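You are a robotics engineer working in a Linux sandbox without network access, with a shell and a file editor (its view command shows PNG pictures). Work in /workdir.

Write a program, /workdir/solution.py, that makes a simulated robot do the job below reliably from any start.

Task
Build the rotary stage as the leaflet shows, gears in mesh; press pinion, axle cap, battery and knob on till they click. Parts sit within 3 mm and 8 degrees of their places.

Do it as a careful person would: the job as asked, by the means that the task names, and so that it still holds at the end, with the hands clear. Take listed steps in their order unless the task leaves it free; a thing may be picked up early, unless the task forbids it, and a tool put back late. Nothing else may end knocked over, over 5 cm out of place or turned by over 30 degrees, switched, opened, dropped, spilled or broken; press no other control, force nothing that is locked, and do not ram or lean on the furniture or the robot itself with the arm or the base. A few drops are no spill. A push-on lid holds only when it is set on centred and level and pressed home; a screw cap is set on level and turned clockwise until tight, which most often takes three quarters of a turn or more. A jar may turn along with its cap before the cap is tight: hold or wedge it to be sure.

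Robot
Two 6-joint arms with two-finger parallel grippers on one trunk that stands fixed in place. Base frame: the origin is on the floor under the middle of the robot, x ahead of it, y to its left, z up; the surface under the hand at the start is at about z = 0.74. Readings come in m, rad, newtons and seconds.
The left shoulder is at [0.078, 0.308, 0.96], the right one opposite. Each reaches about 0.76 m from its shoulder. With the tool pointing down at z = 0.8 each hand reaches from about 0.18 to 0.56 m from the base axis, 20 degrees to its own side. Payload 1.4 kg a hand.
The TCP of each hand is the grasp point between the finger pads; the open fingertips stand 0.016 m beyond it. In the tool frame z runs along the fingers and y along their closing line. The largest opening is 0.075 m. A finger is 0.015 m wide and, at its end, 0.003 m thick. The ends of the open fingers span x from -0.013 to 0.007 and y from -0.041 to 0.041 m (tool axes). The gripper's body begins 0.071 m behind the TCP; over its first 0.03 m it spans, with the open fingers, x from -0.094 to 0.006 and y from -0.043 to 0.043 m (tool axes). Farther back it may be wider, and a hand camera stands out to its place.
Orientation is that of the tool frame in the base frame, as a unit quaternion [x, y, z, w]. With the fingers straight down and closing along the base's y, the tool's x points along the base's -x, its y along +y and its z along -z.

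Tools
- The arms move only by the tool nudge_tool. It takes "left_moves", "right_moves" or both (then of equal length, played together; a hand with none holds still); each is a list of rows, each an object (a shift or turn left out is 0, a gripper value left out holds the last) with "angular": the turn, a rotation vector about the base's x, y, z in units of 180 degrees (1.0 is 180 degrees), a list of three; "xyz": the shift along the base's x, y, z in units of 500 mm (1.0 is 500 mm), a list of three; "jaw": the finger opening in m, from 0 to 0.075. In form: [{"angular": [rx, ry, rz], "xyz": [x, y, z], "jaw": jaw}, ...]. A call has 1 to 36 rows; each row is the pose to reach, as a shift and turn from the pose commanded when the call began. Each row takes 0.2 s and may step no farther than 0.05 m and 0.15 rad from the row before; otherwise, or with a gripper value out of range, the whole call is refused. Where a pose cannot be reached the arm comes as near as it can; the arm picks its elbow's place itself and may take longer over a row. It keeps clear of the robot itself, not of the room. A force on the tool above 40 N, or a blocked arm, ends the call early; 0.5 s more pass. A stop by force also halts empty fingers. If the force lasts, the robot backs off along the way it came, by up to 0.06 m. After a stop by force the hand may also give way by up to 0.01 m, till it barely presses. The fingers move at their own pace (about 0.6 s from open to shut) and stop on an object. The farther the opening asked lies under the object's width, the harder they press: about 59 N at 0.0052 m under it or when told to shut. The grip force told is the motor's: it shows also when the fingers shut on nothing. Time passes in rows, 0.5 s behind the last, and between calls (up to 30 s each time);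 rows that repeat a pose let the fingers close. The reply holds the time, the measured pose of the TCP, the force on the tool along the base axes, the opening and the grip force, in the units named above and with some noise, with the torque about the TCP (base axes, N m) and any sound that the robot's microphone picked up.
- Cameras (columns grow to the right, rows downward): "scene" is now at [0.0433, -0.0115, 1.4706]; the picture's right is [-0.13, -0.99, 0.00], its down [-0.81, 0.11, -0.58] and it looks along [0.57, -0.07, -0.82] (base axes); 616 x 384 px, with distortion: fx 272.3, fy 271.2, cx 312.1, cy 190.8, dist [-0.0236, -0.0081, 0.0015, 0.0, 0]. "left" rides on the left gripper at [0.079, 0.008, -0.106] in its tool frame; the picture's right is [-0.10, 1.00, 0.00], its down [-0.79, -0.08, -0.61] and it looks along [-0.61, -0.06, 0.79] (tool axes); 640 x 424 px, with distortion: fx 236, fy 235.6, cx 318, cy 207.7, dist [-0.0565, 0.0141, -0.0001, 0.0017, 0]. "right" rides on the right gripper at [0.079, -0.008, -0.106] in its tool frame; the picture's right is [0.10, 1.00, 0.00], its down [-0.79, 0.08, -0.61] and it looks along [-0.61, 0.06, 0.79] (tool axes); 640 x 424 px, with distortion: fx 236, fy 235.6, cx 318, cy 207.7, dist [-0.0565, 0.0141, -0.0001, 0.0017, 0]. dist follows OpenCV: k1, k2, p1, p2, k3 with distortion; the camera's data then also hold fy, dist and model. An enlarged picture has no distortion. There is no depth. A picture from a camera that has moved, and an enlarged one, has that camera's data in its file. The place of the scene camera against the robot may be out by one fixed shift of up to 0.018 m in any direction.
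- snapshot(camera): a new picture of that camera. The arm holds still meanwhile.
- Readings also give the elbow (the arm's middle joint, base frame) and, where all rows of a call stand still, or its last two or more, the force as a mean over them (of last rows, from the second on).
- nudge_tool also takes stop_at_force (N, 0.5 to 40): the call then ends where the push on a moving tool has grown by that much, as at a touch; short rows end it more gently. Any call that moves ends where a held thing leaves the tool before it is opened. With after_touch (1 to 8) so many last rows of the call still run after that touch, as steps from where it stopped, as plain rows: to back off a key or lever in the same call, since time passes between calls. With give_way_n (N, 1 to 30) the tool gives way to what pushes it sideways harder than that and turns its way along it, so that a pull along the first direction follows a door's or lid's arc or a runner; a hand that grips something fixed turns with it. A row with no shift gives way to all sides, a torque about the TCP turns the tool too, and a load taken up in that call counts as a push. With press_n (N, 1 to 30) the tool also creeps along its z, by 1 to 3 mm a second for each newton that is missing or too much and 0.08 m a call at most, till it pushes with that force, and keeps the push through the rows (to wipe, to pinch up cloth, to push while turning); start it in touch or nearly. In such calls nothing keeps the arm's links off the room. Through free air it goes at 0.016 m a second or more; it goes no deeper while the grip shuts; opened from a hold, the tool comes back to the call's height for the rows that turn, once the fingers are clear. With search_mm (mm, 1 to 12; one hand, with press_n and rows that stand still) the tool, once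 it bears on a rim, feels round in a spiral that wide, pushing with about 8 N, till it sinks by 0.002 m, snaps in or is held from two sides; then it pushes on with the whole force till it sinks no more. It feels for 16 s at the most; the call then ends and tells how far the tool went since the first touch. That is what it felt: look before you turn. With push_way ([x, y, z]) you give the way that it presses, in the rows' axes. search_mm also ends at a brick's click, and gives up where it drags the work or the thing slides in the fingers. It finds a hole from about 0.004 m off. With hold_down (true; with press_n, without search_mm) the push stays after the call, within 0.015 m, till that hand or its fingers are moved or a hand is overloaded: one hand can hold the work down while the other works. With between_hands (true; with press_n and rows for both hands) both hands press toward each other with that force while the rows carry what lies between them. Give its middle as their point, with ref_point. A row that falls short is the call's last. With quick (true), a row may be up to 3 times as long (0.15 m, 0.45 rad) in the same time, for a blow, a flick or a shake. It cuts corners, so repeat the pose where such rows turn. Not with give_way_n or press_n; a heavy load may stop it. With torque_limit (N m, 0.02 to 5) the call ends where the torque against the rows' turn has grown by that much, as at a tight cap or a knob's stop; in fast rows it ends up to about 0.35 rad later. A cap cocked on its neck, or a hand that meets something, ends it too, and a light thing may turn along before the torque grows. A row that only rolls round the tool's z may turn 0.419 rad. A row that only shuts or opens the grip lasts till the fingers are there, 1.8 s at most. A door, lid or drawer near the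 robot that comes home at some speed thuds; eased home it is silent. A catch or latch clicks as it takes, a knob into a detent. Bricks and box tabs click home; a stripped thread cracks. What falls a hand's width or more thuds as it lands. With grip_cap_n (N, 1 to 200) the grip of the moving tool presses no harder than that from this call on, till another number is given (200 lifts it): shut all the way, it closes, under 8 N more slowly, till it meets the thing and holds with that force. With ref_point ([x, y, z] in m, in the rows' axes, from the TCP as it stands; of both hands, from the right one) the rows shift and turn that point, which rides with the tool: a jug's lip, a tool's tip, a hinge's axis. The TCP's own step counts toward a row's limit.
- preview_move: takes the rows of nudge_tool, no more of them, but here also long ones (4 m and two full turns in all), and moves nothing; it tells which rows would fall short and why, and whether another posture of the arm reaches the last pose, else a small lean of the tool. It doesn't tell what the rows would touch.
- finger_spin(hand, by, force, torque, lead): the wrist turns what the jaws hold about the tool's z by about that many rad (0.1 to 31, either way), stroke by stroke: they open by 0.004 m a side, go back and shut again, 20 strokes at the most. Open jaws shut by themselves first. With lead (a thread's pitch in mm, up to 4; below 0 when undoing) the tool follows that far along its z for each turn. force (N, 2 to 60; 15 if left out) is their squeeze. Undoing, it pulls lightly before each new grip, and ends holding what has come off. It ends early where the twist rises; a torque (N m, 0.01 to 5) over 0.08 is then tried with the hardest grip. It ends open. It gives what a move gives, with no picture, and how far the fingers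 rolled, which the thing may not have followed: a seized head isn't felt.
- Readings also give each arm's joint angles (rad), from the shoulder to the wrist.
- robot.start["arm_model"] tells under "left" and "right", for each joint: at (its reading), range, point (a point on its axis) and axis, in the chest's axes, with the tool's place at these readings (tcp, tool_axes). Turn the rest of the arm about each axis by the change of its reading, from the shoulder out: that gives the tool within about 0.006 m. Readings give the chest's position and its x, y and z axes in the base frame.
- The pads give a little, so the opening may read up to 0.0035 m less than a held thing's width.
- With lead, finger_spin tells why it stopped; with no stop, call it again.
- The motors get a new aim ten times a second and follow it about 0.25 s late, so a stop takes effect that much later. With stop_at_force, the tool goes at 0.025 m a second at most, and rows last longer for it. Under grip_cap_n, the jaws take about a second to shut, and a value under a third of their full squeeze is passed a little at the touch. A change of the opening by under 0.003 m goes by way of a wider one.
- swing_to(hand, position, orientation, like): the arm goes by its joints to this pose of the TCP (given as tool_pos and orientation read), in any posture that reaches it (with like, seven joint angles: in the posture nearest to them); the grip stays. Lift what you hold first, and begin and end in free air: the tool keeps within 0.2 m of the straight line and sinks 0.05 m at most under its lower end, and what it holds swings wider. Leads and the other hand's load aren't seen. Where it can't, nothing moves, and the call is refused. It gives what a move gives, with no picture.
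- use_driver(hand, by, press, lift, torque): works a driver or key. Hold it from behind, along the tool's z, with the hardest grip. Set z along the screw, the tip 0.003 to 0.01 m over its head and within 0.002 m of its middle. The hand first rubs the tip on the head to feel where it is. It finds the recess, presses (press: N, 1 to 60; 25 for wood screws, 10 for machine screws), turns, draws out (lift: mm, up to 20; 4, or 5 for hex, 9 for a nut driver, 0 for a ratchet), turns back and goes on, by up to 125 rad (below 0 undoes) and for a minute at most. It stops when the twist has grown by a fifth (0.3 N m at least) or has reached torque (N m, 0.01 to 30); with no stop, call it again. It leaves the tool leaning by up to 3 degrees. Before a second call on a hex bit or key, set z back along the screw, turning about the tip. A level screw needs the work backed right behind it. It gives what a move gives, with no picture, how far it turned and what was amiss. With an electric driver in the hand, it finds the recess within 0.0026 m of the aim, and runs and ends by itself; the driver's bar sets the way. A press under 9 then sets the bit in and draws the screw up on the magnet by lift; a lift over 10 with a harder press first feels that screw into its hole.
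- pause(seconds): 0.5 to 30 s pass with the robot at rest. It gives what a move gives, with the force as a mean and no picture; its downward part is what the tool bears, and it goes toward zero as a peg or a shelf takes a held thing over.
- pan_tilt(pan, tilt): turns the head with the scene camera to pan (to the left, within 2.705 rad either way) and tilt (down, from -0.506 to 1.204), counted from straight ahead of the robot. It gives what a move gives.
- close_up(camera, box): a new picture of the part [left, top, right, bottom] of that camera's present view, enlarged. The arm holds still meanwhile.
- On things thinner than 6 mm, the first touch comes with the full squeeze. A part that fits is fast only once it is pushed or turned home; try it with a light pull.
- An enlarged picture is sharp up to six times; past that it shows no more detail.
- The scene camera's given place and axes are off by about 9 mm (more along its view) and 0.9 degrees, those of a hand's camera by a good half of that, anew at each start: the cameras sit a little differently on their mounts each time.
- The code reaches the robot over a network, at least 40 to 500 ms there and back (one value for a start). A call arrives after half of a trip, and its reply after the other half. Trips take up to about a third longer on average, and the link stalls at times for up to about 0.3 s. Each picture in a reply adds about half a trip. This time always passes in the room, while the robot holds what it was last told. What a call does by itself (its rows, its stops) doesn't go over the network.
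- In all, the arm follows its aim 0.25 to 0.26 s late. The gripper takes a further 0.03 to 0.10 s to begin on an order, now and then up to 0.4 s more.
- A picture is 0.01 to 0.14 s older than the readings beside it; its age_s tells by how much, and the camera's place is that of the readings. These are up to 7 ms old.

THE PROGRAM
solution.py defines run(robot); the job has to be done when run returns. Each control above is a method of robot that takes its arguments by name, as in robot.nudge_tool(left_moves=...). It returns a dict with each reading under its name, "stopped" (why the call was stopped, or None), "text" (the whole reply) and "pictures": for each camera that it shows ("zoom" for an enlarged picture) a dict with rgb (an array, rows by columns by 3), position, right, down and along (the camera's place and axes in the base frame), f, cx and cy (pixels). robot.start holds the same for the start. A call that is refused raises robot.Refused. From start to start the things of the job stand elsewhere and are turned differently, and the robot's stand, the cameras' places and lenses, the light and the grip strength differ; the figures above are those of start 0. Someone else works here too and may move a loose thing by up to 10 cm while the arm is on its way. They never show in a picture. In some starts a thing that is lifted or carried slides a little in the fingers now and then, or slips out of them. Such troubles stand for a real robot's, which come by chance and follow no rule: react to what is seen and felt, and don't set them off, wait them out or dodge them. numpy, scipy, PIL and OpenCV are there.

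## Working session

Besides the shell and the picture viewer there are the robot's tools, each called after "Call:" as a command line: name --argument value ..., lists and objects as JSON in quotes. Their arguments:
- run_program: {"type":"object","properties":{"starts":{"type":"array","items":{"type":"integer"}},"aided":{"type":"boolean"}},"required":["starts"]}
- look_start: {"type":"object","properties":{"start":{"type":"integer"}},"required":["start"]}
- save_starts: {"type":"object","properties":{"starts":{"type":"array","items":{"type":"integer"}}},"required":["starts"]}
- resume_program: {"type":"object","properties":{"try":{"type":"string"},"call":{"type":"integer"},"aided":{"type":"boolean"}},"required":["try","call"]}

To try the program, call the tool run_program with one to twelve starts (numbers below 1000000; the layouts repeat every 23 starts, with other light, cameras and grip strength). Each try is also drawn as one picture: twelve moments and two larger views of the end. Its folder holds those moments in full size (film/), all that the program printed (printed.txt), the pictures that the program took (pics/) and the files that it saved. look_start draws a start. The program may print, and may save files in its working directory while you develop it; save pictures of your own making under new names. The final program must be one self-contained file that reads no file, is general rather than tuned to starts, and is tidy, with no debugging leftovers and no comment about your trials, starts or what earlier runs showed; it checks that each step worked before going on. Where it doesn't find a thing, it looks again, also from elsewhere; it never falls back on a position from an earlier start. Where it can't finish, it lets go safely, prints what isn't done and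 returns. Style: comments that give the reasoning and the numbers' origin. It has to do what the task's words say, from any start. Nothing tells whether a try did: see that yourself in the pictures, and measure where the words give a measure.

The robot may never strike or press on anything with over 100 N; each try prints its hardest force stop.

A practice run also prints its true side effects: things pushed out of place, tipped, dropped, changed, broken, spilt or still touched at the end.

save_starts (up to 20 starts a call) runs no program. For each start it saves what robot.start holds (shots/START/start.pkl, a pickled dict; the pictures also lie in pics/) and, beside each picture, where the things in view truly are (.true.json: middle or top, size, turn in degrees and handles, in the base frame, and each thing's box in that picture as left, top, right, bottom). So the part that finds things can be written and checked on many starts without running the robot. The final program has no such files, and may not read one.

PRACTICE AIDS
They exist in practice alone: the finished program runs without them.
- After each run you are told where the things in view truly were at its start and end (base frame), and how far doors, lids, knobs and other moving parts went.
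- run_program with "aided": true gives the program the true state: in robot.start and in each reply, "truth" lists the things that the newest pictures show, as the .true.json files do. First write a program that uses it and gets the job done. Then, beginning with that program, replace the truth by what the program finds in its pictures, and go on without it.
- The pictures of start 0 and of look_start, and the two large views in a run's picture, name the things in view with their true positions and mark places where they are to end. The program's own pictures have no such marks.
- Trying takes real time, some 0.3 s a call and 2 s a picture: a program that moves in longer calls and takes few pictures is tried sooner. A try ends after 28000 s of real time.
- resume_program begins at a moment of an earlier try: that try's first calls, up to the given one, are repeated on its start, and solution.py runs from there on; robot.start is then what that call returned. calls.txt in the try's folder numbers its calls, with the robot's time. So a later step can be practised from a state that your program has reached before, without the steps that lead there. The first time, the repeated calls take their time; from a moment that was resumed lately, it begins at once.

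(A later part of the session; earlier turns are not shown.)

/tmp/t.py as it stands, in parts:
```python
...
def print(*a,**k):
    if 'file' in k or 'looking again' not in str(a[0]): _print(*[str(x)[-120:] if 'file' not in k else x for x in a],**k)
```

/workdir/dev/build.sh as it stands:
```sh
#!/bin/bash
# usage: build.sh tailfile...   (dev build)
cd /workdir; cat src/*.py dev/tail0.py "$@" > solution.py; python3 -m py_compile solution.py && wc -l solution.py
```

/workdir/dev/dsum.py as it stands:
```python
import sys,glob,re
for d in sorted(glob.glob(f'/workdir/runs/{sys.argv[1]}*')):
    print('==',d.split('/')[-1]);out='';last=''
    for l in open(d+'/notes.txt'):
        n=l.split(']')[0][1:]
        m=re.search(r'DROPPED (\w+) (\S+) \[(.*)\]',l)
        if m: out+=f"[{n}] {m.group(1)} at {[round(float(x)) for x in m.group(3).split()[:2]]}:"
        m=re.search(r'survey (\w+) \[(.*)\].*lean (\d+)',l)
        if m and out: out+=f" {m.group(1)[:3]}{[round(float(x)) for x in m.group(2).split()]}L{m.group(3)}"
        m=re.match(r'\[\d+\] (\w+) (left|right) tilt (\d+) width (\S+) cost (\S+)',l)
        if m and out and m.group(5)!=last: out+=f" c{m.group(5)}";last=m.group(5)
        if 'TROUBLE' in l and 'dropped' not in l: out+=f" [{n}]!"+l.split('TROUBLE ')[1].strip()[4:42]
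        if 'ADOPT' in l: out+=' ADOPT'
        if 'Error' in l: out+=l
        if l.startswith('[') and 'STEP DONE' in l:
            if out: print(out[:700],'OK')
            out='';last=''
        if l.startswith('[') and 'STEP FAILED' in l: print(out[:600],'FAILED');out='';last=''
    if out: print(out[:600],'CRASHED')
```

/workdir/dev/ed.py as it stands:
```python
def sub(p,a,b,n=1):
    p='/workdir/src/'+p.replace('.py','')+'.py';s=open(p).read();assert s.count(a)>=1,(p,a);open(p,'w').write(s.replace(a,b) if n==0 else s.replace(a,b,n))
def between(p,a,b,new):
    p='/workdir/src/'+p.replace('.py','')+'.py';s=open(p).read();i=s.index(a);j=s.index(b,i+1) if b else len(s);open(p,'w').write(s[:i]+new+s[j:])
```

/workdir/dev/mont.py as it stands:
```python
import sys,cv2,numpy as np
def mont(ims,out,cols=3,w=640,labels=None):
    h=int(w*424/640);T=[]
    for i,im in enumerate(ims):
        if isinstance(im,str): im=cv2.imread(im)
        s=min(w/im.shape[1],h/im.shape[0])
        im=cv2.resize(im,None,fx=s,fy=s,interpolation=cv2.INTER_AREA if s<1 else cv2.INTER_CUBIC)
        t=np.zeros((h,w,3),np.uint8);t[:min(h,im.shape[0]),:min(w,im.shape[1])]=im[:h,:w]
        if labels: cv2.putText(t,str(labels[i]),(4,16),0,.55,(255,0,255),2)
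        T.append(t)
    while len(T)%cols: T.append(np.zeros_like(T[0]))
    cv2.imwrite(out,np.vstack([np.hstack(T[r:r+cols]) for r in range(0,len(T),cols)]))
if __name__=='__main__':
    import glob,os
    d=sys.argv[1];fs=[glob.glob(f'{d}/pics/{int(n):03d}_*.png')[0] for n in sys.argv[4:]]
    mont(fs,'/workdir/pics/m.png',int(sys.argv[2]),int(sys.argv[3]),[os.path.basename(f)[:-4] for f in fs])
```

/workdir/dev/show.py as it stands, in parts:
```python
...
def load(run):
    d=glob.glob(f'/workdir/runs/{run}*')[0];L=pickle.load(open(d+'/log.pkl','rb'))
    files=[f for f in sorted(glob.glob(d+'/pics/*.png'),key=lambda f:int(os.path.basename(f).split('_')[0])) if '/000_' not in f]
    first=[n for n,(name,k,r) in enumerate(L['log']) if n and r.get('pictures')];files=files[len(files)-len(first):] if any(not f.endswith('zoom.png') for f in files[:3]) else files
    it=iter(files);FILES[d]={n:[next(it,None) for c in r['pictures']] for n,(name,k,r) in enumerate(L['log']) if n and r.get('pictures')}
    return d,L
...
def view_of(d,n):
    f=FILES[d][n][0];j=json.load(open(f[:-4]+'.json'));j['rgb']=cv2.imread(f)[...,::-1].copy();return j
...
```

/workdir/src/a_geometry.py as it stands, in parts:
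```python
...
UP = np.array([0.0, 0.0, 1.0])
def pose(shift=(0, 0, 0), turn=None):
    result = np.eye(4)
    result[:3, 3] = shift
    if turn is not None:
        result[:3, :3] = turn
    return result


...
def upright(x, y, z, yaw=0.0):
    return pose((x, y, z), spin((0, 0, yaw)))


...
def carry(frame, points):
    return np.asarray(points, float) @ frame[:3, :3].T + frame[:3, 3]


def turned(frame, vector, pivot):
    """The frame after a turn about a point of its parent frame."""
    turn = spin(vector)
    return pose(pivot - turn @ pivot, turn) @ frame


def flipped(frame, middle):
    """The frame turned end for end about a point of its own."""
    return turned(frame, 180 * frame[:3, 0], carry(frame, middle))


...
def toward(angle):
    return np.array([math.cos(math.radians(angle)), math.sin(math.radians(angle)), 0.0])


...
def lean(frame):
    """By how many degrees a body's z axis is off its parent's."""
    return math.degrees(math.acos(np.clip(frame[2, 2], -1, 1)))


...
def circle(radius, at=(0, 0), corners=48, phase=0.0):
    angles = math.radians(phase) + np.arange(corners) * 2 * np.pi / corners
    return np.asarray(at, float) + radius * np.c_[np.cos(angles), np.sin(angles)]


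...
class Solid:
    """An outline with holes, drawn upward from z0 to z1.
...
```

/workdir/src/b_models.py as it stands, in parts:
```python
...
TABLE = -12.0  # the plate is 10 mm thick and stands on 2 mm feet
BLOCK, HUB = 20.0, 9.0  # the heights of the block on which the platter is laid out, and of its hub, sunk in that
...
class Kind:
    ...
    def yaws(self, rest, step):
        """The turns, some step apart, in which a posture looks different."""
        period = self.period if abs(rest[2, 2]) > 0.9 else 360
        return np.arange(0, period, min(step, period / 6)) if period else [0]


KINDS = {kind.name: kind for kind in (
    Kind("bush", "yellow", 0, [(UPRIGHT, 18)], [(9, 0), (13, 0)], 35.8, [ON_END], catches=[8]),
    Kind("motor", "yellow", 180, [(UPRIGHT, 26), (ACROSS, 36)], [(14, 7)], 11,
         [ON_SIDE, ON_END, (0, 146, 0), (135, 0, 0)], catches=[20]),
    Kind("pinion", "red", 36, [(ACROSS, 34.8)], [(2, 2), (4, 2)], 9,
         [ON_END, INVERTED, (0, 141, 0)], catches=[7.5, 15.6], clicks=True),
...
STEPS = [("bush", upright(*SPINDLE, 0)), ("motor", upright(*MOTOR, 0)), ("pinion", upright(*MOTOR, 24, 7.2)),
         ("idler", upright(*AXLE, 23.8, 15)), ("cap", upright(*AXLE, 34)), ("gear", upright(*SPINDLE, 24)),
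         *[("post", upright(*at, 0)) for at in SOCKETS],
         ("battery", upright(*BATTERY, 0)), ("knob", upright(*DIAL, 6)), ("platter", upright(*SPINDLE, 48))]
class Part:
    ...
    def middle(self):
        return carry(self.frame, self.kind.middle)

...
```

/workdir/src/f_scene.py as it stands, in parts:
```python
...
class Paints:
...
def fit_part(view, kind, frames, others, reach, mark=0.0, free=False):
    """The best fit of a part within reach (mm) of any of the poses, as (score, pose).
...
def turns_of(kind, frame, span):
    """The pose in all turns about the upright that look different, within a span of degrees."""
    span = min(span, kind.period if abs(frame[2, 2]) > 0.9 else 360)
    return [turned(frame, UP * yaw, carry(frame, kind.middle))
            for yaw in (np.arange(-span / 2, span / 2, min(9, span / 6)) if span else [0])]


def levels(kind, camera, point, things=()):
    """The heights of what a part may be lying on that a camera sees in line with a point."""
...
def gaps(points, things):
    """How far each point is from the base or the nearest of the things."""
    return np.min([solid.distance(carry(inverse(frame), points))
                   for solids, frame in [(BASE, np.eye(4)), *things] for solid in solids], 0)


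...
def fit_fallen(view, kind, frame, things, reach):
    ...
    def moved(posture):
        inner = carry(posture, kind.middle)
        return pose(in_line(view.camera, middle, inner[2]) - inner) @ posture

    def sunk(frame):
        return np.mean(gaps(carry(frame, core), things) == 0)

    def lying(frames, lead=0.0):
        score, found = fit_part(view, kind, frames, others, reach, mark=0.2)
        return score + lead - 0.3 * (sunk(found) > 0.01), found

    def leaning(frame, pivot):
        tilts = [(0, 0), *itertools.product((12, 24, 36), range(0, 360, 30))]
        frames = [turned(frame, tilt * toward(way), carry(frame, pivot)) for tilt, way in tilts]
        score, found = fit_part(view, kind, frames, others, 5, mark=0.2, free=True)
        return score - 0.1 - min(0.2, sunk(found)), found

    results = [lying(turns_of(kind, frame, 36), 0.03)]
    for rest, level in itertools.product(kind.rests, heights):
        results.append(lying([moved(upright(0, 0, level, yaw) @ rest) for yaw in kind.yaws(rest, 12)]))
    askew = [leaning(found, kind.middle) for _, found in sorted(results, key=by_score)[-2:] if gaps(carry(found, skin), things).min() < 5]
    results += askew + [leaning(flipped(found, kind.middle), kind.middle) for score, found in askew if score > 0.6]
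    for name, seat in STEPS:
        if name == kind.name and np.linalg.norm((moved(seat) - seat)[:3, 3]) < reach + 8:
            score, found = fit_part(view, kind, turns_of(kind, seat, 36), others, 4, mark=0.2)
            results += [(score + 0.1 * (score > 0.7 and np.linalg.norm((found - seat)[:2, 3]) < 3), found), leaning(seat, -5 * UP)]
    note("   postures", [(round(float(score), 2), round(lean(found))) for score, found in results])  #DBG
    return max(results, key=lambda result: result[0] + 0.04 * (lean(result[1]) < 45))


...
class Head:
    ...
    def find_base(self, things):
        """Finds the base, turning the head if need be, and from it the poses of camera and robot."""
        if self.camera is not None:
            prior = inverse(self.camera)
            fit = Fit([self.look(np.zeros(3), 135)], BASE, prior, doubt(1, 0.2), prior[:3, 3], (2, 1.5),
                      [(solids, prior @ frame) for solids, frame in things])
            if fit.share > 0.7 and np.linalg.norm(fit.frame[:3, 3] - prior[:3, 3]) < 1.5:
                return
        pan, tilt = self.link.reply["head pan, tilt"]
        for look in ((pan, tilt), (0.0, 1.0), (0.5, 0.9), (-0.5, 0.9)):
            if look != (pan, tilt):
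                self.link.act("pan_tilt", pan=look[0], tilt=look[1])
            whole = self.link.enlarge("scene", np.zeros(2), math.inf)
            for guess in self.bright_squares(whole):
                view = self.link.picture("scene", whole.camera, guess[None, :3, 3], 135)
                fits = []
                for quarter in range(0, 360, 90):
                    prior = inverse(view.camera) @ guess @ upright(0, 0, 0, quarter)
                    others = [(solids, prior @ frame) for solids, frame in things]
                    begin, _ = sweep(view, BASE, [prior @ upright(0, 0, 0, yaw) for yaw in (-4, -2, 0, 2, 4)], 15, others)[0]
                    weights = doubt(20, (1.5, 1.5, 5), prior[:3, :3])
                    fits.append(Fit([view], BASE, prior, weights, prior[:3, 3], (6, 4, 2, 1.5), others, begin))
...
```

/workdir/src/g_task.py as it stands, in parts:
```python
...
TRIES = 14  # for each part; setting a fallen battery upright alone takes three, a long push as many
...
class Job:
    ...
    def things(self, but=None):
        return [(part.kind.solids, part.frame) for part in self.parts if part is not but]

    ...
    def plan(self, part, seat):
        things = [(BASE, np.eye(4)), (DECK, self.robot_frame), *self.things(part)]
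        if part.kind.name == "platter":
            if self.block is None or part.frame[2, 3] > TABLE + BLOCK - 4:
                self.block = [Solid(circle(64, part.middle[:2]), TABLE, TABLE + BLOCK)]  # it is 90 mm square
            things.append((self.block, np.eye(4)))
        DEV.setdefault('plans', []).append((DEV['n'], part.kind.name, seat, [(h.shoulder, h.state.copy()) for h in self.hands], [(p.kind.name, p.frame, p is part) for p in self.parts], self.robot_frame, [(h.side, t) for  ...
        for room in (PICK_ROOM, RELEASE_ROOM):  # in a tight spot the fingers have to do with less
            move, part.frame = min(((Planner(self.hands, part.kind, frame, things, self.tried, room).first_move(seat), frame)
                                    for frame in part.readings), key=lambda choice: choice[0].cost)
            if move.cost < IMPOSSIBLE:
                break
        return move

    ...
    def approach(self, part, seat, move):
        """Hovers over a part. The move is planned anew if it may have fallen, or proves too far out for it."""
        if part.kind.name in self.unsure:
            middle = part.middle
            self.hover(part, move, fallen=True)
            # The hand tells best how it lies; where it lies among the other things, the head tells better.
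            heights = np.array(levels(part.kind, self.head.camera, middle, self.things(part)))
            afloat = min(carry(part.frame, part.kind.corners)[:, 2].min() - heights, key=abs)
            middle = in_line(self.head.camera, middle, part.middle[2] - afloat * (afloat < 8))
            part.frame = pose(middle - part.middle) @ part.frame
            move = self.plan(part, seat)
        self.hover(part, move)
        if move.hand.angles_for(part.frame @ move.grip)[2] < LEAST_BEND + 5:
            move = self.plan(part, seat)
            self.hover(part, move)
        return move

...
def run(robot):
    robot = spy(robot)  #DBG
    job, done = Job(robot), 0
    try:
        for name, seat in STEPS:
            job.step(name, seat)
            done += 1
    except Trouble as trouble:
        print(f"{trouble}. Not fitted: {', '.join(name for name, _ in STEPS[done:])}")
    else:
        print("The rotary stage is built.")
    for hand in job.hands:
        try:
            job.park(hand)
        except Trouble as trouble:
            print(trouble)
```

```bash
cd /workdir && cat src/d_arm.py
```

```text
# ---------------------------------------------------------------- the arms

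# From the robot's arm model: each joint's offset from the one before with the arm straight up, its
# axis and its range. Angles count from that upright posture.
UPPER_ARM, FOREARM, WRIST, WRIST_TO_TCP = 264.0, 252.24, 74.0, np.array([44, 0, 166.3])
OFFSETS = [(0, 0, 0), (20, 0, 0), (0, 0, UPPER_ARM), (0, 0, FOREARM), (0, 0, WRIST), (0, 0, 0)]
AXES = np.array([(0, 0, 1), (0, 1, 0), (0, 1, 0), (0, 1, 0), (-1, 0, 0), (0, 0, -1)], float)
LOWEST, HIGHEST = np.array([-120, -88, 0, -74, -88, -118]), np.array([120, 118, 161, 101.8, 88, 118])
LEAST_BEND = 16  # of the elbow; that is 5 mm short of full stretch, near which the arm swings about
SHOULDERS = {"left": (60, 300, 960), "right": (60, -300, 960)}
BENCH = 740.0  # the table's height in the robot's frame, as the robot is told it
DECK = [Solid(oblong(346, 1000), 800, 858)]  # what the arms stand on, and the gap that they keep to it
DOWN = np.diag([-1.0, 1.0, -1.0])
TIP, SHUT_TIP = np.array([0, 0, 15.8]), FINGER[0].mean(0) * (1, 0, 1)


def tool_turn(yaw, tilt, roll=0.0):
    """Fingers down and facing yaw, then swung forward by tilt, then rolled about their own line."""
    return spin((0, 0, yaw)) @ spin((0, -tilt, 0)) @ DOWN @ spin((0, 0, roll))


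def joint_frames(angles):
    """The frames of the six joints and of the tool, from the shoulder."""
    frames = [np.eye(4)]
    for offset, axis, angle in zip(OFFSETS, AXES, angles):
        frames.append(frames[-1] @ pose(offset, spin(axis * angle)))
    return frames[1:] + [frames[-1] @ pose(WRIST_TO_TCP)]


def joint_angles(tools):
    """The inverse of joint_frames for any number of tool poses. Out of reach, the elbow comes out as 0."""
    turn = tools[..., :3, :3] @ DOWN
    wrist = tools[..., :3, 3] - tools[..., :3, :3] @ WRIST_TO_TCP
    swing = np.arctan2(wrist[..., 1], wrist[..., 0])
    cos, sin = np.cos(swing)[..., None], np.sin(swing)[..., None]
    ahead, aside = cos * turn[..., 0, :] + sin * turn[..., 1, :], cos * turn[..., 1, :] - sin * turn[..., 0, :]
    pitch = np.arctan2(ahead[..., 2], turn[..., 2, 2])
    out = np.hypot(wrist[..., 0], wrist[..., 1]) - OFFSETS[1][0] + WRIST * np.sin(pitch)
    up = wrist[..., 2] + WRIST * np.cos(pitch)
    elbow = np.arccos(np.clip((out ** 2 + up ** 2 - UPPER_ARM ** 2 - FOREARM ** 2) / (2 * UPPER_ARM * FOREARM), -1, 1))
    lift = np.arctan2(out, up) - np.arctan2(FOREARM * np.sin(elbow), UPPER_ARM + FOREARM * np.cos(elbow))
    return np.degrees(np.stack([swing, lift, elbow, pitch + np.pi - lift - elbow,
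                                -np.arcsin(np.clip(aside[..., 2], -1, 1)), np.arctan2(aside[..., 0], aside[..., 1])], -1))


def gravity_levers(angles):
    """How far out the hand hangs from the shoulder, elbow and wrist, in units of 100 mm."""
    frames = joint_frames(angles)
    weight = carry(frames[-1], (-40, 0, -120))
    return np.array([0, *[(weight - frame[:3, 3]) @ toward(angles[0]) for frame in frames[1:4]], 0, 0]) / 100


class Trouble(Exception):
    """A step did not go as it should; the caller decides how to go on."""


class Link:
    """The robot, with its newest readings and what its microphone has picked up."""

    def __init__(self, robot):
        self.robot, self.reply, self.clicked = robot, robot.start, False

    def call(self, name, **arguments):
        try:
            reply = getattr(self.robot, name)(**arguments)
        except self.robot.Refused as refusal:
            raise Trouble(f"the robot refused {name}: {refusal}") from None
        # A catch snaps as it takes and pops as it lets go; what is heard last holds.
        for sound in re.findall("snap|click|pop", str(reply.get("heard"))):
            self.clicked = sound != "pop"
        return reply

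    def act(self, name, **arguments):
        """A call that gives new readings. Tells why it was stopped, if it was."""
        self.reply = self.call(name, **arguments)
        return self.reply["stopped"]

    def enlarge(self, camera, centre, half_width):
        """A picture of the camera's view around a pixel; the box is kept within the view."""
        size = np.array(self.robot.start["pictures"][camera]["rgb"].shape[1::-1])
        half = np.clip(half_width, size[0] / 12, size[0] / 2) * size / size[0]
        centre = np.clip(centre, half, size - half)
        box = [int(value) for value in (*(centre - half), *(centre + half))]
        return View(self.call("close_up", camera=camera, box=box)["pictures"]["zoom"])

    def picture(self, camera, frame, points, margin):
        """A picture that holds the points and margin (mm) around them, from a camera at frame."""
        lens, local = self.robot.start["pictures"][camera], carry(inverse(frame), points)
        depths = np.maximum(local[:, 2:], 30)
        pixels, border = lens["f"] * local[:, :2] / depths + (lens["cx"], lens["cy"]), lens["f"] * margin / depths
        low, high = (pixels - border).min(0), (pixels + border).max(0)
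        return self.enlarge(camera, (low + high) / 2, np.max((high - low) * (0.5, 0.78)))


class Hand:
    """One arm, steered by where its tool truly is in the base's frame rather than by its readings.

    The difference is learnt from pictures of the base with a Kalman filter. Its state holds where the
    shoulder stands, each joint's offset and sag, the turn of the camera on its mount, and a local rest
    (backlash and all else) that fades as the hand moves on.
    """

    STAND, OFFSET, SAG, MOUNT, LOCAL = slice(0, 3), slice(3, 9), slice(9, 15), slice(15, 18), slice(18, 24)
    SPREADS = np.array([12, 12, 8] + [2, 3, 3, 3, 3, 3.5] + [0.4] * 6 + [0.5] * 3 + [0.2] * 3 + [1.3] * 3)

    def __init__(self, link, side):
        self.link, self.side, self.shoulder = link, side, pose(UP * (TABLE - BENCH)) @ pose(SHOULDERS[side])
        self.given_mount = inverse(self.reading) @ camera_pose(link.robot.start["pictures"][side])
        self.mount, self.state, self.spread = self.given_mount, np.zeros(24), np.diag(self.SPREADS ** 2)
        self.part, self.held, self.width = None, None, 0  # what the fingers hold, its pose in them, its width
        self.placed = False  # till the base is found, the robot's own axes stand in for its frame

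    def stand(self, robot_frame):
        """Takes the robot's pose in the base's frame, which is only roughly known, and learns anew."""
        self.shoulder, self.placed = robot_frame @ pose(SHOULDERS[self.side]), True
        self.state, self.spread = np.zeros(24), np.diag(self.SPREADS ** 2)

    def told(self, name):
        return np.array(self.link.reply[f"{self.side}_{name}"])

    @property
    def reading(self):
        return pose(1000 * self.told("tool_pos"), Rotation.from_quat(self.told("orientation")).as_matrix())

    @property
    def opening(self):
        return 1000 * float(self.told("grip_width"))

    @property
    def push(self):
        """How hard the tool presses down (N). Upright forces show little of the joints' friction."""
        return float(self.told("ft_force")[2])

    @property
    def dangle(self):
        """How far the load hangs lower than it lay. Only the platter does, when held by its 8 mm rim."""
        return 85 * bool(self.part and self.width < 10)

    @property
    def tool(self):
        return self.true_pose(self.reading, self.state)

    def true_pose(self, reading, state):
        angles = joint_angles(pose(np.negative(SHOULDERS[self.side])) @ reading)
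        angles = angles + state[self.OFFSET] + state[self.SAG] * gravity_levers(angles)
        tool = pose(state[self.STAND]) @ self.shoulder @ joint_frames(angles)[-1]
        local = state[self.LOCAL]
        return pose(local[3:]) @ turned(tool, local[:3], tool[:3, 3])

    def eye(self, state=None):
        """The camera's pose in the tool's frame."""
        return turned(self.mount, (self.state if state is None else state)[self.MOUNT], TIP)

    def angles_for(self, tools):
        """Near enough the joint readings at which the tool takes these poses."""
        angles = joint_angles(inverse(pose(self.state[self.STAND]) @ self.shoulder) @ tools)
        usual_levers = np.array([0, 4.8, 2.6, 0.3, 0, 0])
        return angles - (self.state[self.OFFSET] + self.state[self.SAG] * usual_levers) * (angles[..., 2:3] > 0)

    def reading_for(self, tool):
        reading = pose(SHOULDERS[self.side]) @ joint_frames(self.angles_for(tool))[-1]
        for _ in range(3):
            reading = reading @ inverse(self.true_pose(reading, self.state)) @ tool
        return reading

    # Moves. They count from the pose that is read rather than from the one last commanded: the
    # friction offset between the two then cancels as long as the joints keep their direction.

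    def send(self, readings, jaw=None, **options):
        """Plays one row for each pose, in calls of 20 rows so that no turn nears half a circle."""
        start = before = self.reading
        for first in range(0, len(readings), 20):
            batch = readings[first:first + 20]
            rows = [{"xyz": ((row[:3, 3] - start[:3, 3]) / 500).tolist(),
                     "angular": (spin_of(row[:3, :3] @ start[:3, :3].T) / 180).tolist(),
                     **({} if jaw is None else {"jaw": float(np.clip(jaw, 0, 75)) / 1000})} for row in batch]
            stopped, start = self.link.act("nudge_tool", **{f"{self.side}_moves": rows}, **options), batch[-1]
            if stopped:
                break
        # The local error keeps for about 100 mm; any move may cross the backlash.
        gone = np.linalg.norm(self.reading[:3, 3] - before[:3, 3]) + 3 * np.linalg.norm(spin_of(inverse(before) @ self.reading))
        kept = np.r_[np.ones(18), np.full(6, math.exp(-gone / 100))]
        self.state, self.spread = kept * self.state, np.outer(kept, kept) * self.spread
        self.spread += np.diag(self.SPREADS ** 2 * np.r_[np.zeros(18), np.maximum(1 - kept[18:] ** 2, 0.3)])
        return stopped

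    def rows_through(self, readings, stride):
        """Cuts straight lines through the poses into rows of 8 degrees and, for TCP and wrist, stride (mm) at most.

        Near full stretch the elbow turns fast, and is held to a degree for every 4 mm of stride. The last
        row is held while the arm catches up and stops swinging: 0.2 s, and 0.8 s at full speed.
        """
        rows, last, points = [], self.reading, [np.zeros(3), -WRIST_TO_TCP - WRIST * UP]
        for goal in readings:
            shift, turn = goal[:3, 3] - last[:3, 3], spin_of(goal[:3, :3] @ last[:3, :3].T)
            far = np.linalg.norm(carry(goal, points) - carry(last, points), axis=1).max()
            bend = np.ptp(joint_angles(pose(np.negative(SHOULDERS[self.side])) @ np.array([last, goal]))[:, 2])
            count = math.ceil(max(far / stride, 4 * bend / stride, np.linalg.norm(turn) / 8, 1e-6))
            rows += [pose(last[:3, 3] + shift * k / count, spin(turn * k / count) @ last[:3, :3])
                     for k in range(1, count + 1)]
            last = goal
        return rows + rows[-1:] * (1 + stride // 15)

    def move(self, *tools, stride=20, jaw=None, **options):
        """Goes straight through the poses. Tells why it was stopped, if it was."""
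        if self.angles_for(tools[-1])[2] < LEAST_BEND - 4:
            raise Trouble(f"the {self.side} arm doesn't reach that far")
        return self.send(self.rows_through([self.reading_for(tool) for tool in tools], stride), jaw, **options)

    def shift(self, by, **options):
        return self.move(self.within_reach(pose(by) @ self.tool), **options)

    def lower_to(self, tool):
        """Comes straight down from 8 mm above or more, so that each joint ends on the same side of its friction.

        Tells whether it met something.
        """
        return self.move(raised(tool, max(8, self.tool[2, 3] - tool[2, 3])), tool, stride=8) or self.push > 12

    def set_jaw(self, opening):
        self.send([self.reading] * 2, opening)

    def touch_down(self):
        """Sinks in short steps, by 35 mm at the most, till the tool bears on something."""
        for _ in range(14):
            if self.push > 4 or self.shift(-2.5 * UP):
                break

    def ease(self):
        """Takes the push off, so that the arm doesn't spring when it lets go."""
        for _ in range(5):
            if self.push < 4:
                break
            self.shift(UP * self.push * 0.6)

    def travel(self, goal, height, jaw=None):
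        """Rises to height (of the TCP), swings over the goal and comes down on it.

        The swing blends joint angles and corrects the place to an arc about the shoulder, so it
        neither leaves the arm's reach nor takes the wrist round through its stop. It comes no
        nearer to the leaflet than its ends do.
        """
        start = self.tool
        ends = [self.within_reach(pose(UP * max(0, height - end[2, 3])) @ end) for end in (start, goal)]
        angles = [self.angles_for(end) for end in ends]
        heights = [self.reading_for(end)[2, 3] for end in ends]
        over = []
        for share in np.linspace(0, 1, 2 + int(np.abs(angles[1] - angles[0]).max() / 7))[1:-1]:
            reading = pose(SHOULDERS[self.side]) @ joint_frames(angles[0] + share * (angles[1] - angles[0]))[-1]
            reading[2, 3] = max(reading[2, 3], min(heights))
            beyond = self.true_pose(reading, self.state)[1, 3] - max(start[1, 3], goal[1, 3], 140)
            over.append(pose(-self.shoulder[1, :3] * max(0, beyond) * self.placed) @ reading)
        path = [self.reading_for(ends[0]), *over, self.reading_for(ends[1]), self.reading_for(goal)]
        if self.send(self.rows_through(path, 30 if self.part else 45), jaw):
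            raise Trouble(f"the {self.side} arm was stopped on its way: {self.link.reply['stopped']}")

    def within_reach(self, tool, bend=LEAST_BEND):
        """The pose, drawn in toward the shoulder as far as it takes to keep the elbow bent."""
        inward = unit((self.shoulder[:3, 3] - tool[:3, 3]) * (1, 1, 0))
        for _ in range(150):
            if self.angles_for(tool)[2] > bend:
                break
            tool = pose(2 * inward) @ tool
        return tool

    # Pictures

    def look(self, points, margin):
        """A picture of the points. Its camera pose is the true one, and it notes the reading."""
        view = self.link.picture(self.side, self.tool @ self.eye(), np.atleast_2d(points), margin)
        view.reading = view.camera @ inverse(self.given_mount)
        view.camera, view.blind = self.true_pose(view.reading, self.state) @ self.eye(), self.in_the_way()
        return view

    def in_the_way(self, margin=1.5, load=True):
        """The fingers and their load, as things that hide others from the hand's camera."""
        frame = inverse(self.eye())
        things = [(fingers(self.opening, margin=margin), frame)]
        return things + ([(self.part.kind.solids, frame @ self.held)] if self.part and load else [])

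    def find_fingers(self):
        """Finds where the camera truly sits. The gap between the open fingers gives its distance."""
        view, prior, solids = self.look(carry(self.tool, TIP), 62), inverse(self.given_mount), fingers(self.opening, DARK)
        trials = [pose(prior[:3, 3] * more) @ prior for more in np.arange(-0.1, 0.11, 0.025)]
        fit = max((Fit([view], solids, prior, doubt(6, 0.1), carry(prior, TIP), (3, 2, 1, 0.7, 0.5), begin=begin, step=0.5)
                   for begin, _ in sweep(view, solids, trials, 12, step=1.0, keep=2)), key=lambda fit: fit.share)
        if fit.share < 0.45:
            raise Trouble(f"the {self.side} camera doesn't show its fingers clearly")
        self.mount = inverse(fit.frame)

    def check_grip(self):
        """The opening reads up to 3.5 mm under a held part's width; empty fingers shut further."""
        if not self.width - 5 < self.opening < self.width + 3:
            raise Trouble(f"the {self.part.kind.name} is not in the fingers as it should be")

    def see_load(self):
        """Measures how the part sits in the fingers. If it isn't as gripped, it may have slid down or swung.

        What lies behind it can hide or mimic its edges, so in doubt a picture from higher up is taken too.
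        """
        kind, tool, pads, views = self.part.kind, inverse(self.eye()), 8 * UP, []

        def fit_from(held, views, slide, swing, reaches=(3, 2, 1.2, 0.8)):
            # The pads leave it free only in their own plane; teeth also roll between them.
            axes = views[-1].camera[:3, :3].T @ spin(UP * heading(self.tool[:3, 1]))
            weights = doubt((0.6, *slide), (swing, 0.4, 2 if 0 < kind.period < 180 else 0.4), axes)
            return Fit(views, kind.solids, tool @ held, weights, carry(tool, pads), reaches, others, step=0.7)

        def as_gripped(views):
            # Seen from the side, a part's distance and lean are vague, and a loose fit may wander off.
            tight, loose = fit_from(self.held, views, (0.6, 2), 0.3, (2, 1.2, 0.8)), fit_from(self.held, views, (2, 2), 1.5)
            return loose if loose.share > tight.share + 0.07 else tight

        for rise in (0, 25):
            if rise:
                self.shift(rise * UP)
            self.check_grip()
            views.append(self.look(carry(self.tool @ self.held, kind.middle) - 6 * UP, kind.size + 16))
            others = self.in_the_way(1.0, load=False)
            fit = as_gripped(views[-1:])
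            if fit.share > 0.7:
                break
        else:
            trials = [tool @ turned(pose(-self.tool[2, :3] * drop) @ self.held, (0, angle, 0), pads)
                      for drop in range(0, 25, 4) for angle in range(-24, 25, 8)]
            slid = [fit_from(self.eye() @ begin, views, (4, 4), 5)
                    for view in views for begin, _ in sweep(view, kind.solids, trials, 5, others, 1.0, keep=3)]
            fit = as_gripped(views)
            fit = max([fit, *(other for other in slid if other.share > fit.share + 0.15)], key=lambda fit: fit.share)
        held = self.eye() @ fit.frame
        note("  load", f"{fit.share:.2f}", "slid", held[:3, 3] - self.held[:3, 3], "turn", spin_of(held[:3, :3] @ self.held[:3, :3].T), "views", len(views))  #DBG
        if fit.share < 0.5:
            raise Trouble(f"the {self.side} camera doesn't show the {kind.name} in the fingers")
        self.held = held

    def find_base(self, view, parts, pivot, learn=True):
        """Sets a view's camera right by the base and the parts that sit on it. Tells whether it could.

        An arm that presses on something bends by 0.25 mm a newton, and nothing is learnt from that.
        """
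        def seen(state):
            return inverse(self.true_pose(view.reading, state) @ self.eye(state))

        def apart(frame, other):
            return np.r_[spin_of(frame[:3, :3] @ other[:3, :3].T), carry(frame, pivot) - carry(other, pivot)]

        def slopes(state):
            return np.array([apart(seen(state + 0.01 * step), seen(state)) for step in np.eye(24)]).T / 0.01

        prior, slope = seen(self.state), slopes(self.state)
        expected = slope @ self.spread @ slope.T + (0 if learn else np.diag([0.5] * 3 + [3] * 3) ** 2)
        solids = BASE + [solid for part in parts for solid in part.landmarks]
        others = view.blind + [(part.kind.solids, prior @ part.frame) for part in parts if part is not self.part]

        def fit_from(begin, reaches):
            return Fit([view], solids, prior, np.linalg.inv(expected), carry(prior, pivot), reaches, others, begin)

        fit = fit_from(prior, (5, 3, 1.5, 0.8))
        if fit.share < 0.75:
            # Most errors only shift the picture. For the rest, poses all over the range expected are tried.
            draws = np.random.default_rng(0).multivariate_normal(np.zeros(6), 1.5 * expected, 40)
            trials = [prior, *(pose(draw[3:]) @ turned(prior, draw[:3], carry(prior, pivot)) for draw in draws)]
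            fits = [fit_from(begin, (10, 6, 4, 3, 1.5, 0.8)) for begin, _ in sweep(view, solids, trials, 35, others, keep=5)]
            fit = max([fit, *(other for other in fits if other.share > max(0.6, fit.share))], key=lambda fit: fit.share)
        note("  base", f"{fit.share:.2f}", fit.found, apart(fit.frame, prior)) if fit.share < 0.75 else 0  #DBG
        if fit.share < 0.5 or fit.found < 80:
            return False
        if learn:
            state = self.state
            for _ in range(3):
                slope = slopes(state)
                expected = slope @ self.spread @ slope.T
                gain = self.spread @ slope.T @ np.linalg.inv(expected)
                state = self.state + gain @ (apart(fit.frame, seen(state)) + slope @ (state - self.state))
            self.state, self.spread = state, self.spread - gain @ (expected - fit.spread) @ gain.T
        view.camera = inverse(fit.frame)
        return True
```

```bash
cd /workdir/dev && cat show.py | head -60; cat common.py | head -30; time python3 t43.py 037_start80:1114:platter 037_start83:1175:platter 037_start80:618:battery 2>&1 | cut -c1-250
```

```text
"""show.py RUN cols width n... : pictures of calls with the best fit drawn (green good, red not)"""
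from common import *
def load(run):
    d=glob.glob(f'/workdir/runs/{run}*')[0];L=pickle.load(open(d+'/log.pkl','rb'))
    files=[f for f in sorted(glob.glob(d+'/pics/*.png'),key=lambda f:int(os.path.basename(f).split('_')[0])) if '/000_' not in f]
    first=[n for n,(name,k,r) in enumerate(L['log']) if n and r.get('pictures')];files=files[len(files)-len(first):] if any(not f.endswith('zoom.png') for f in files[:3]) else files
    it=iter(files);FILES[d]={n:[next(it,None) for c in r['pictures']] for n,(name,k,r) in enumerate(L['log']) if n and r.get('pictures')}
    return d,L
FILES={}
def view_of(d,n):
    f=FILES[d][n][0];j=json.load(open(f[:-4]+'.json'));j['rgb']=cv2.imread(f)[...,::-1].copy();return j
def overlay(d,L,n,gamma=.8,scale=2):
    j=view_of(d,n);v=View(j);im=cv2.resize((255*(j['rgb'][...,::-1]/255.)**gamma).astype(np.uint8),None,fx=scale,fy=scale,interpolation=cv2.INTER_CUBIC)
    F=[f for f in L['fits'] if f['n']==n];txt=str(n)
    for kind in {f['kind'] for f in F}:
        f=max([f for f in F if f['kind']==kind],key=lambda f:f['share']);txt+=f" {kind} {f['share']:.2f}"
        for p,g in zip(v.pixels(f['pts']),f['good']): cv2.circle(im,tuple(np.round((p+.5)*scale-.5).astype(int)),2,(0,255,0) if g else (255,0,255),-1)
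    cv2.putText(im,txt,(8,40),0,1.4,(0,0,255),3);return im
if __name__=='__main__':
    d,L=load(sys.argv[1]);mont([overlay(d,L,int(n)) for n in sys.argv[4:]],'/workdir/pics/m.png',int(sys.argv[2]),int(sys.argv[3]))
import sys,glob,pickle,json,os
src=''.join(open(f).read() for f in sorted(glob.glob('/workdir/src/*.py')))
exec(compile(src,'src_all','exec'))
sys.path.insert(0,'/workdir/dev')
from mont import mont
np.set_printoptions(precision=2,suppress=True,linewidth=190)
def draw(view,items,scale=1,others=()):
    im=cv2.resize(view.rgb[...,::-1].astype(np.uint8),None,fx=scale,fy=scale,interpolation=cv2.INTER_CUBIC)
    for solids,frame,col in items:
        e=Edges(view,solids,frame,others,step=.7)
        for p in e.pixels: cv2.circle(im,tuple(np.round((p+.5)*scale-.5).astype(int)),0,col,-1)
    return im
DEV={}
def note(*a): pass
Traceback (most recent call last):
  File "/workdir/dev/t43.py", line 28, in <module>
    run,n,name=a.split(':');replay(run,int(n),name)
                            ~~~~~~^^^^^^^^^^^^^^^^^
  File "/workdir/dev/t43.py", line 13, in replay
    pl=[p for p in L['plans'] if p[0]>=b][0][4]
       ~~~~~~~~~~~~~~~~~~~~~~~~~~~~~~~~~~^^^
IndexError: list index out of range
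real	0m0.801s
user	0m0.889s
sys	0m0.108s
```

```bash
cd /workdir/dev && sed -i 's/pl=\[p for p in L\[.plans.\] if p\[0\]>=b\]\[0\]\[4\]/pl=([p for p in L["plans"] if p[0]>=b] or L["plans"][-1:])[0][4]/' t43.py && time python3 t43.py 037_start80:1114:platter 037_start83:1175:platter 037_start80:618:battery 2>&1 | cut -c1-250; python3 dsum.py 037 2>&1 | grep -i 'platter\|battery' | cut -c1-220 | head -20
```

```text
== 037_start80 1094 1118
 look [-112.8   35.5   12. ]
   postures [(0.3, 2), (0.01, 2), (0.0, 3), (-0.01, 1), (0.23, 14)]
 look [-47.3  59.1  12. ]
   postures [(-0.05, 3), (-0.02, 1), (-0.02, 2), (-0.02, 2), (0.15, 25), (0.14, 24)]
FOUND None 12s
== 037_start83 1156 1179
 look [-139.1  -12.6   12. ]
   postures [(0.02, 2), (0.3, 2), (0.01, 4), (0.0, 2), (0.17, 3), (0.21, 15)]
 look [-88.7  21.1  11.9]
   postures [(-0.08, 1), (-0.09, 1), (-0.07, 0), (-0.09, 2), (0.01, 37), (0.05, 24)]
FOUND None 15s
== 037_start80 602 622
 look [ 42.8 -20.4  -0.2]
   postures [(0.28, 0), (0.14, 0), (0.42, 90), (0.04, 90), (0.14, 180), (0.33, 6), (0.54, 121)]
 look [ 28.1 -26.1  25.5]
   postures [(0.1, 90), (0.15, 0), (0.43, 90), (0.06, 90), (0.19, 180), (0.22, 143), (0.2, 92)]
 look [ 70.8 -30.3  25.5]
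   postures [(0.15, 90), (0.11, 0), (0.16, 90), (0.44, 90), (0.1, 180), (0.21, 73), (0.33, 85)]
 look [30.  -2.7 -1.6]
   postures [(0.53, 90), (0.52, 1), (0.44, 0), (0.33, 90), (0.16, 90), (0.2, 90), (0.49, 90), (0.47, 180), (0.42, 179), (0.52, 2), (0.32, 83)]
 look [  5.4 -13.9  -1.6]
   postures [(0.38, 90), (0.28, 1), (0.47, 0), (0.14, 90), (0.43, 90), (0.5, 90), (0.48, 90), (0.27, 179), (0.47, 180), (0.44, 90), (0.51, 90)]
 look [67.5 -0.4 -0.2]
   postures [(0.35, 0), (0.3, 1), (0.14, 1), (0.24, 90), (0.19, 90), (0.2, 90), (0.54, 91), (0.29, 179), (0.15, 180), (0.47, 12), (0.52, 95)]
FOUND None 28s
[850] battery at [36, -76]: bat[51, -162, -11]L0 pos[64, -165, -5]L46 [870]!and can get at the battery pos[52, -164, -6]L46 c4.1 OK
[1126] platter at [-11, 3]: [1157]!base is nowhere to be seen [1186]!base is nowhere to be seen [1215]!base is nowhere to be seen [1245]!base is nowhere to be seen [1273]!base is nowhere to be seen [1302]!base is nowhere
[625] battery at [-12, -72]: bat[26, -159, -11]L0 c0.0 OK
[759] platter at [-95, 36]: pla[-98, 72, 9]L0 c1.1 OK
[617] battery at [19, -45]: bat[70, -20, -22]L25 [635]!and can get at the battery [683]!battery is nowhere to be seen [730]!battery is nowhere to be seen [779]!battery is nowhere to be seen [826]!battery is nowhere to be
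[1113] platter at [-29, 12]: bat[43, 5, -12]L0 [1148]!platter is nowhere to be seen [1195]!platter is nowhere to be seen [1240]!platter is nowhere to be seen bat[43, 5, -12]L0 [1274]!platter is nowhere to be seen [1321]!
[773] battery at [40, -87]: bat[98, 276, -12]L0 [786]!and can get at the battery [796]!and can get at the battery [806]!and can get at the battery [816]!and can get at the battery [826]!and can get at the battery [833]!a
[1174] platter at [-104, -8]: [1231]!platter is nowhere to be seen [1286]!platter is nowhere to be seen [1340]!platter is nowhere to be seen [1393]!platter is nowhere to be seen [1446]!platter is nowhere to be seen [1499
real	0m57.355s
user	0m56.:00s
sys	0m3.326s
```

```bash
cd /workdir/dev && cat > /tmp/v.py <<'E'
from t43 import *
ims=[]
for run,n in (('037_start80',1118),('037_start83',1179),('037_start73',1130)):
    d,L=load(run)
    S=[k for k,(nm,kw,r) in enumerate(L['log']) if nm=='close_up' and kw['camera']=='scene' and k>=n-1][:7]
    print(run,S,[L['log'][k][1]['box'] for k in S])
    ims.append(view_of(d,S[0])['rgb'][...,::-1].copy())
mont(ims,'/workdir/pics/m.png',3,500)
E
python3 /tmp/v.py 2>&1 || (cp /tmp/v.py v.py; python3 v.py)
```

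```text
Traceback (most recent call last):
  File "/tmp/v.py", line 1, in <module>
    from t43 import *
ModuleNotFoundError: No module named 't43'
037_start80 [1117, 1118, 1119, 1120, 1121, 1122, 1123] [[220, 144, 365, 234], [278, 90, 495, 225], [91, 87, 309, 224], [49, 148, 308, 309], [271, 150, 528, 311], [183, 132, 326, 221], [207, 127, 348, 215]]
037_start83 [1178, 1179, 1180, 1181, 1182, 1183, 1184] [[213, 187, 356, 277], [271, 134, 489, 270], [88, 128, 305, 264], [33, 188, 300, 355], [257, 196, 526, 364], [162, 186, 309, 277], [183, 178, 327, 267]]
037_start73 [1130, 1131, 1132, 1133, 1134, 1135, 1136] [[250, 137, 397, 229], [0, 0, 616, 384], [308, 264, 500, 384], [256, 169, 413, 267], [268, 68, 391, 145], [251, 52, 369, 126], [251, 97, 383, 180]]
```

View /workdir/pics/m.png

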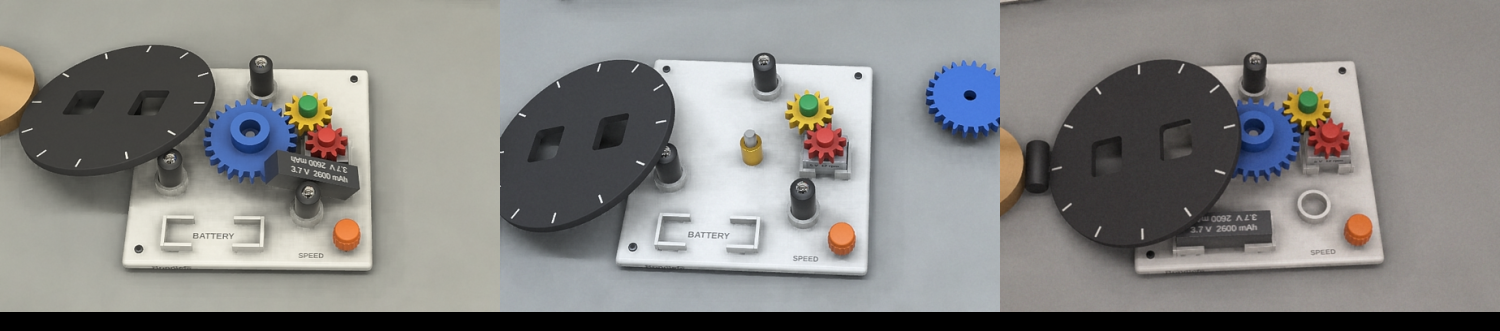

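```bash
cd /workdir && rm -rf src_037 && cp -r src src_037 && cd dev && cat > /tmp/e.py <<'E'
from ed import *
between('f_scene','    def leaning(frame, pivot):','    for name, seat in STEPS:','''    def leaning(frames, pivot=kind.middle, reach=5):
        tilts = [(0, 0), *itertools.product((12, 24, 36), range(0, 360, 30))]
        frames = [turned(frame, tilt * toward(way), carry(frame, pivot)) for frame in frames for tilt, way in tilts]
        score, found = fit_part(view, kind, frames, others, reach, mark=0.2, free=True)
        return score - 0.1 - min(0.2, sunk(found)), found

    results = [lying(turns_of(kind, frame, 36), 0.03)]
    for rest, level in itertools.product(kind.rests, heights):
        results.append(lying([moved(upright(0, 0, level, yaw) @ rest) for yaw in kind.yaws(rest, 12)]))
    askew = [leaning([found]) for _, found in sorted(results, key=by_score)[-2:] if gaps(carry(found, skin), things).min() < 5]
    if kind.size > 30 and askew and max(results + askew, key=by_score)[0] < 0.7:
        # A large part that is propped up on the stage looks like none of the flat ones. Its middle is some 30 mm up.
        propped = [leaning([moved(upright(0, 0, 30, yaw) @ rest @ pose(-kind.middle)) for yaw in kind.yaws(rest, 30)], reach=reach)
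                   for rest in kind.rests[:2]]
        found = max(propped, key=by_score)[1]
        askew += [*propped, leaning([found @ upright(0, 0, 0, yaw) for yaw in (-16, -8, 0, 8, 16)])]
    results += askew + [leaning([flipped(found, kind.middle)]) for score, found in askew if score > 0.6]
''')
sub('f_scene','leaning(seat, -5 * UP)]','leaning([seat], -5 * UP)]')
E
python3 - < /tmp/e.py; time python3 t43.py 037_start80:1114:platter 037_start83:1175:platter 037_start80:618:battery 2>&1 | cut -c1-250
```

```text
== 037_start80 1094 1118
 look [-112.8   35.5   12. ]
   postures [(0.3, 2), (0.01, 2), (0.0, 3), (-0.01, 1), (0.23, 14), (0.86, 20), (0.86, 20), (0.84, 160), (0.84, 160)]
FOUND (array([-115.5,   39.3,   16.3]), 20) 27s
== 037_start83 1156 1179
 look [-139.1  -12.6   12. ]
   postures [(0.02, 2), (0.3, 2), (0.01, 4), (0.0, 2), (0.17, 3), (0.21, 15), (0.84, 21), (0.84, 21), (0.82, 159), (0.82, 159)]
 look [-88.7  21.1  11.9]
   postures [(-0.08, 1), (-0.09, 1), (-0.07, 0), (-0.09, 2), (0.01, 37), (0.05, 24), (0.01, 28), (0.03, 28)]
FOUND (array([-141.2,   -3.9,   18.4]), 21) 53s
== 037_start80 602 622
 look [ 42.8 -20.4  -0.2]
   postures [(0.28, 0), (0.14, 0), (0.42, 90), (0.04, 90), (0.14, 180), (0.33, 6), (0.54, 121), (0.46, 22), (0.33, 107), (0.33, 31)]
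 look [ 28.1 -26.1  25.5]
   postures [(0.1, 90), (0.15, 0), (0.43, 90), (0.06, 90), (0.19, 180), (0.22, 143), (0.2, 92), (0.29, 40), (0.26, 94), (0.3, 36)]
 look [ 70.8 -30.3  25.5]
   postures [(0.15, 90), (0.11, 0), (0.16, 90), (0.44, 90), (0.1, 180), (0.21, 73), (0.33, 85), (0.38, 37), (0.33, 72), (0.32, 50)]
 look [30.  -2.7 -1.6]
   postures [(0.53, 90), (0.52, 1), (0.44, 0), (0.33, 90), (0.16, 90), (0.2, 90), (0.49, 90), (0.47, 180), (0.42, 179), (0.52, 2), (0.32, 83), (0.28, 34), (0.5, 104), (0.46, 103)]
 look [  5.4 -13.9  -1.6]
   postures [(0.38, 90), (0.28, 1), (0.47, 0), (0.14, 90), (0.43, 90), (0.5, 90), (0.48, 90), (0.27, 179), (0.47, 180), (0.44, 90), (0.51, 90), (0.25, 23), (0.2, 118), (0.37, 43)]
 look [67.5 -0.4 -0.2]
   postures [(0.35, 0), (0.3, 1), (0.14, 1), (0.24, 90), (0.19, 90), (0.2, 90), (0.54, 91), (0.29, 179), (0.15, 180), (0.47, 12), (0.52, 95), (0.38, 33), (0.29, 96), (0.45, 51)]
FOUND None 96s
real	2m58.745s
user	2m58.986s
sys	0m15.074s
```

```bash
cd /workdir/dev && cat > /tmp/e.py <<'E'
from ed import *
between('f_scene','    if kind.size > 30 and askew','    results += askew +','''    if kind.name == "platter" and max(results + askew, key=by_score)[0] < 0.7:
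        # Propped up on a post, it looks like none of the flat ones. Its middle is then some 20 mm over the base.
        _, found = leaning([moved(upright(0, 0, 20, yaw)) for yaw in range(0, 180, 30)], reach=reach)
        askew.append(leaning([found @ upright(0, 0, 0, yaw) for yaw in (-10, 0, 10)]))
''')
# (c) keep the camera pose when the base is covered
sub('f_scene','''        for look in ((pan, tilt), (0.0, 1.0), (0.5, 0.9), (-0.5, 0.9)):
            if look != (pan, tilt):
''','''        for look in ((pan, tilt), (0.0, 1.0), (0.5, 0.9), (-0.5, 0.9)):
            if look != (pan, tilt):
                if self.camera is not None:
                    return  # it hasn't gone elsewhere, so something covers it
''')
sub('g_task','''heights = np.array(levels(part.kind, self.head.camera, middle, self.things(part)))''','''heights = np.array([TABLE, *levels(part.kind, self.head.camera, middle, self.things(part))])''')
sub('g_task','''  # it is 90 mm square''','''  # 90 mm across, and up to 19 mm off centre''')
E
python3 - < /tmp/e.py; grep -n "circle(64" -B3 -A2 ../src/g_task.py; time python3 t43.py 037_start80:1114:platter 037_start83:1175:platter 037_start73:1130:platter 2>&1 | cut -c1-250
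```

```text
152-        things = [(BASE, np.eye(4)), (DECK, self.robot_frame), *self.things(part)]
153-        if part.kind.name == "platter":
154-            if self.block is None or part.frame[2, 3] > TABLE + BLOCK - 4:
155:                self.block = [Solid(circle(64, part.middle[:2]), TABLE, TABLE + BLOCK)]  # 90 mm across, and up to 19 mm off centre
156-            things.append((self.block, np.eye(4)))
157-        DEV.setdefault('plans', []).append((DEV['n'], part.kind.name, seat, [(h.shoulder, h.state.copy()) for h in self.hands], [(p.kind.name, p.frame, p is part) for p in self.parts], self.robot_frame, [(h.side, t) for h, t in self.tried]))  #DBG
== 037_start80 1094 1118
 look [-112.8   35.5   12. ]
   postures [(0.3, 2), (0.01, 2), (0.0, 3), (-0.01, 1), (0.23, 14), (0.86, 20), (0.84, 160)]
FOUND (array([-115.5,   39.3,   16.3]), 20) 21s
== 037_start83 1156 1179
 look [-139.1  -12.6   12. ]
   postures [(0.02, 2), (0.3, 2), (0.01, 4), (0.0, 2), (0.17, 3), (0.21, 15), (0.84, 21), (0.82, 159)]
 look [-88.7  21.1  11.9]
   postures [(-0.08, 1), (-0.09, 1), (-0.07, 0), (-0.09, 2), (0.01, 37), (0.05, 24), (-0.02, 29)]
FOUND (array([-141.2,   -3.9,   18.4]), 21) 42s
== 037_start73 1105 1131
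FOUND None 0s
real	1m4.757s
user	1m1.105s
sys	0m9.104s
```

```bash
cd /workdir/dev && cat > /tmp/e.py <<'E'
from ed import *
sub('g_task','''            if self.block is None or part.frame[2, 3] > TABLE + BLOCK - 4:
                self.block = [Solid(circle(64, part.middle[:2]), TABLE, TABLE + BLOCK)]  # 90 mm across, and up to 19 mm off centre
''','''            if self.block is None or (abs(part.frame[2, 3] - TABLE - BLOCK) < 4 and lean(part.frame) < 3):
                # The block is about 90 mm across, and hidden under the platter, so it is taken to be wider.
                self.block = [Solid(circle(64, part.middle[:2]), TABLE, TABLE + BLOCK)]
''')
E
python3 - < /tmp/e.py; cat /tmp/t.py; cat > /tmp/t.py <<'E'
ONLY=[n for n,_ in STEPS];DROPS={'platter':1};SHARE=(0.45,0.9);TRIES=6
run=_run
E
tail -5 tail0.py; grep -n "_run" tail0.py; cd ..; dev/build.sh dev/tail_drop.py /tmp/t.py
```

```text
ONLY=tuple(KINDS);DROPS=dict(bush=1,motor=1,pinion=1,idler=1,cap=1,gear=1,post=3,battery=1,knob=1,platter=1);SHARE=(0.35,0.97);TRIES=9
_print=print
def print(*a,**k):
    if 'file' in k or 'looking again' not in str(a[0]): _print(*[str(x)[-120:] if 'file' not in k else x for x in a],**k)
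def run(robot):
    try: _run(robot)
    except Exception:
        note(traceback.format_exc());print(traceback.format_exc()[-600:])
    dump()
54:_run=run
56:    try: _run(robot)
2170 solution.py
```

```bash
cd /workdir && cat > /tmp/t.py <<'E'
ONLY=tuple(KINDS);DROPS={'platter':1};SHARE=(0.45,0.9);TRIES=6
E
dev/build.sh dev/tail_drop.py /tmp/t.py
```

```text
2169 solution.py
```

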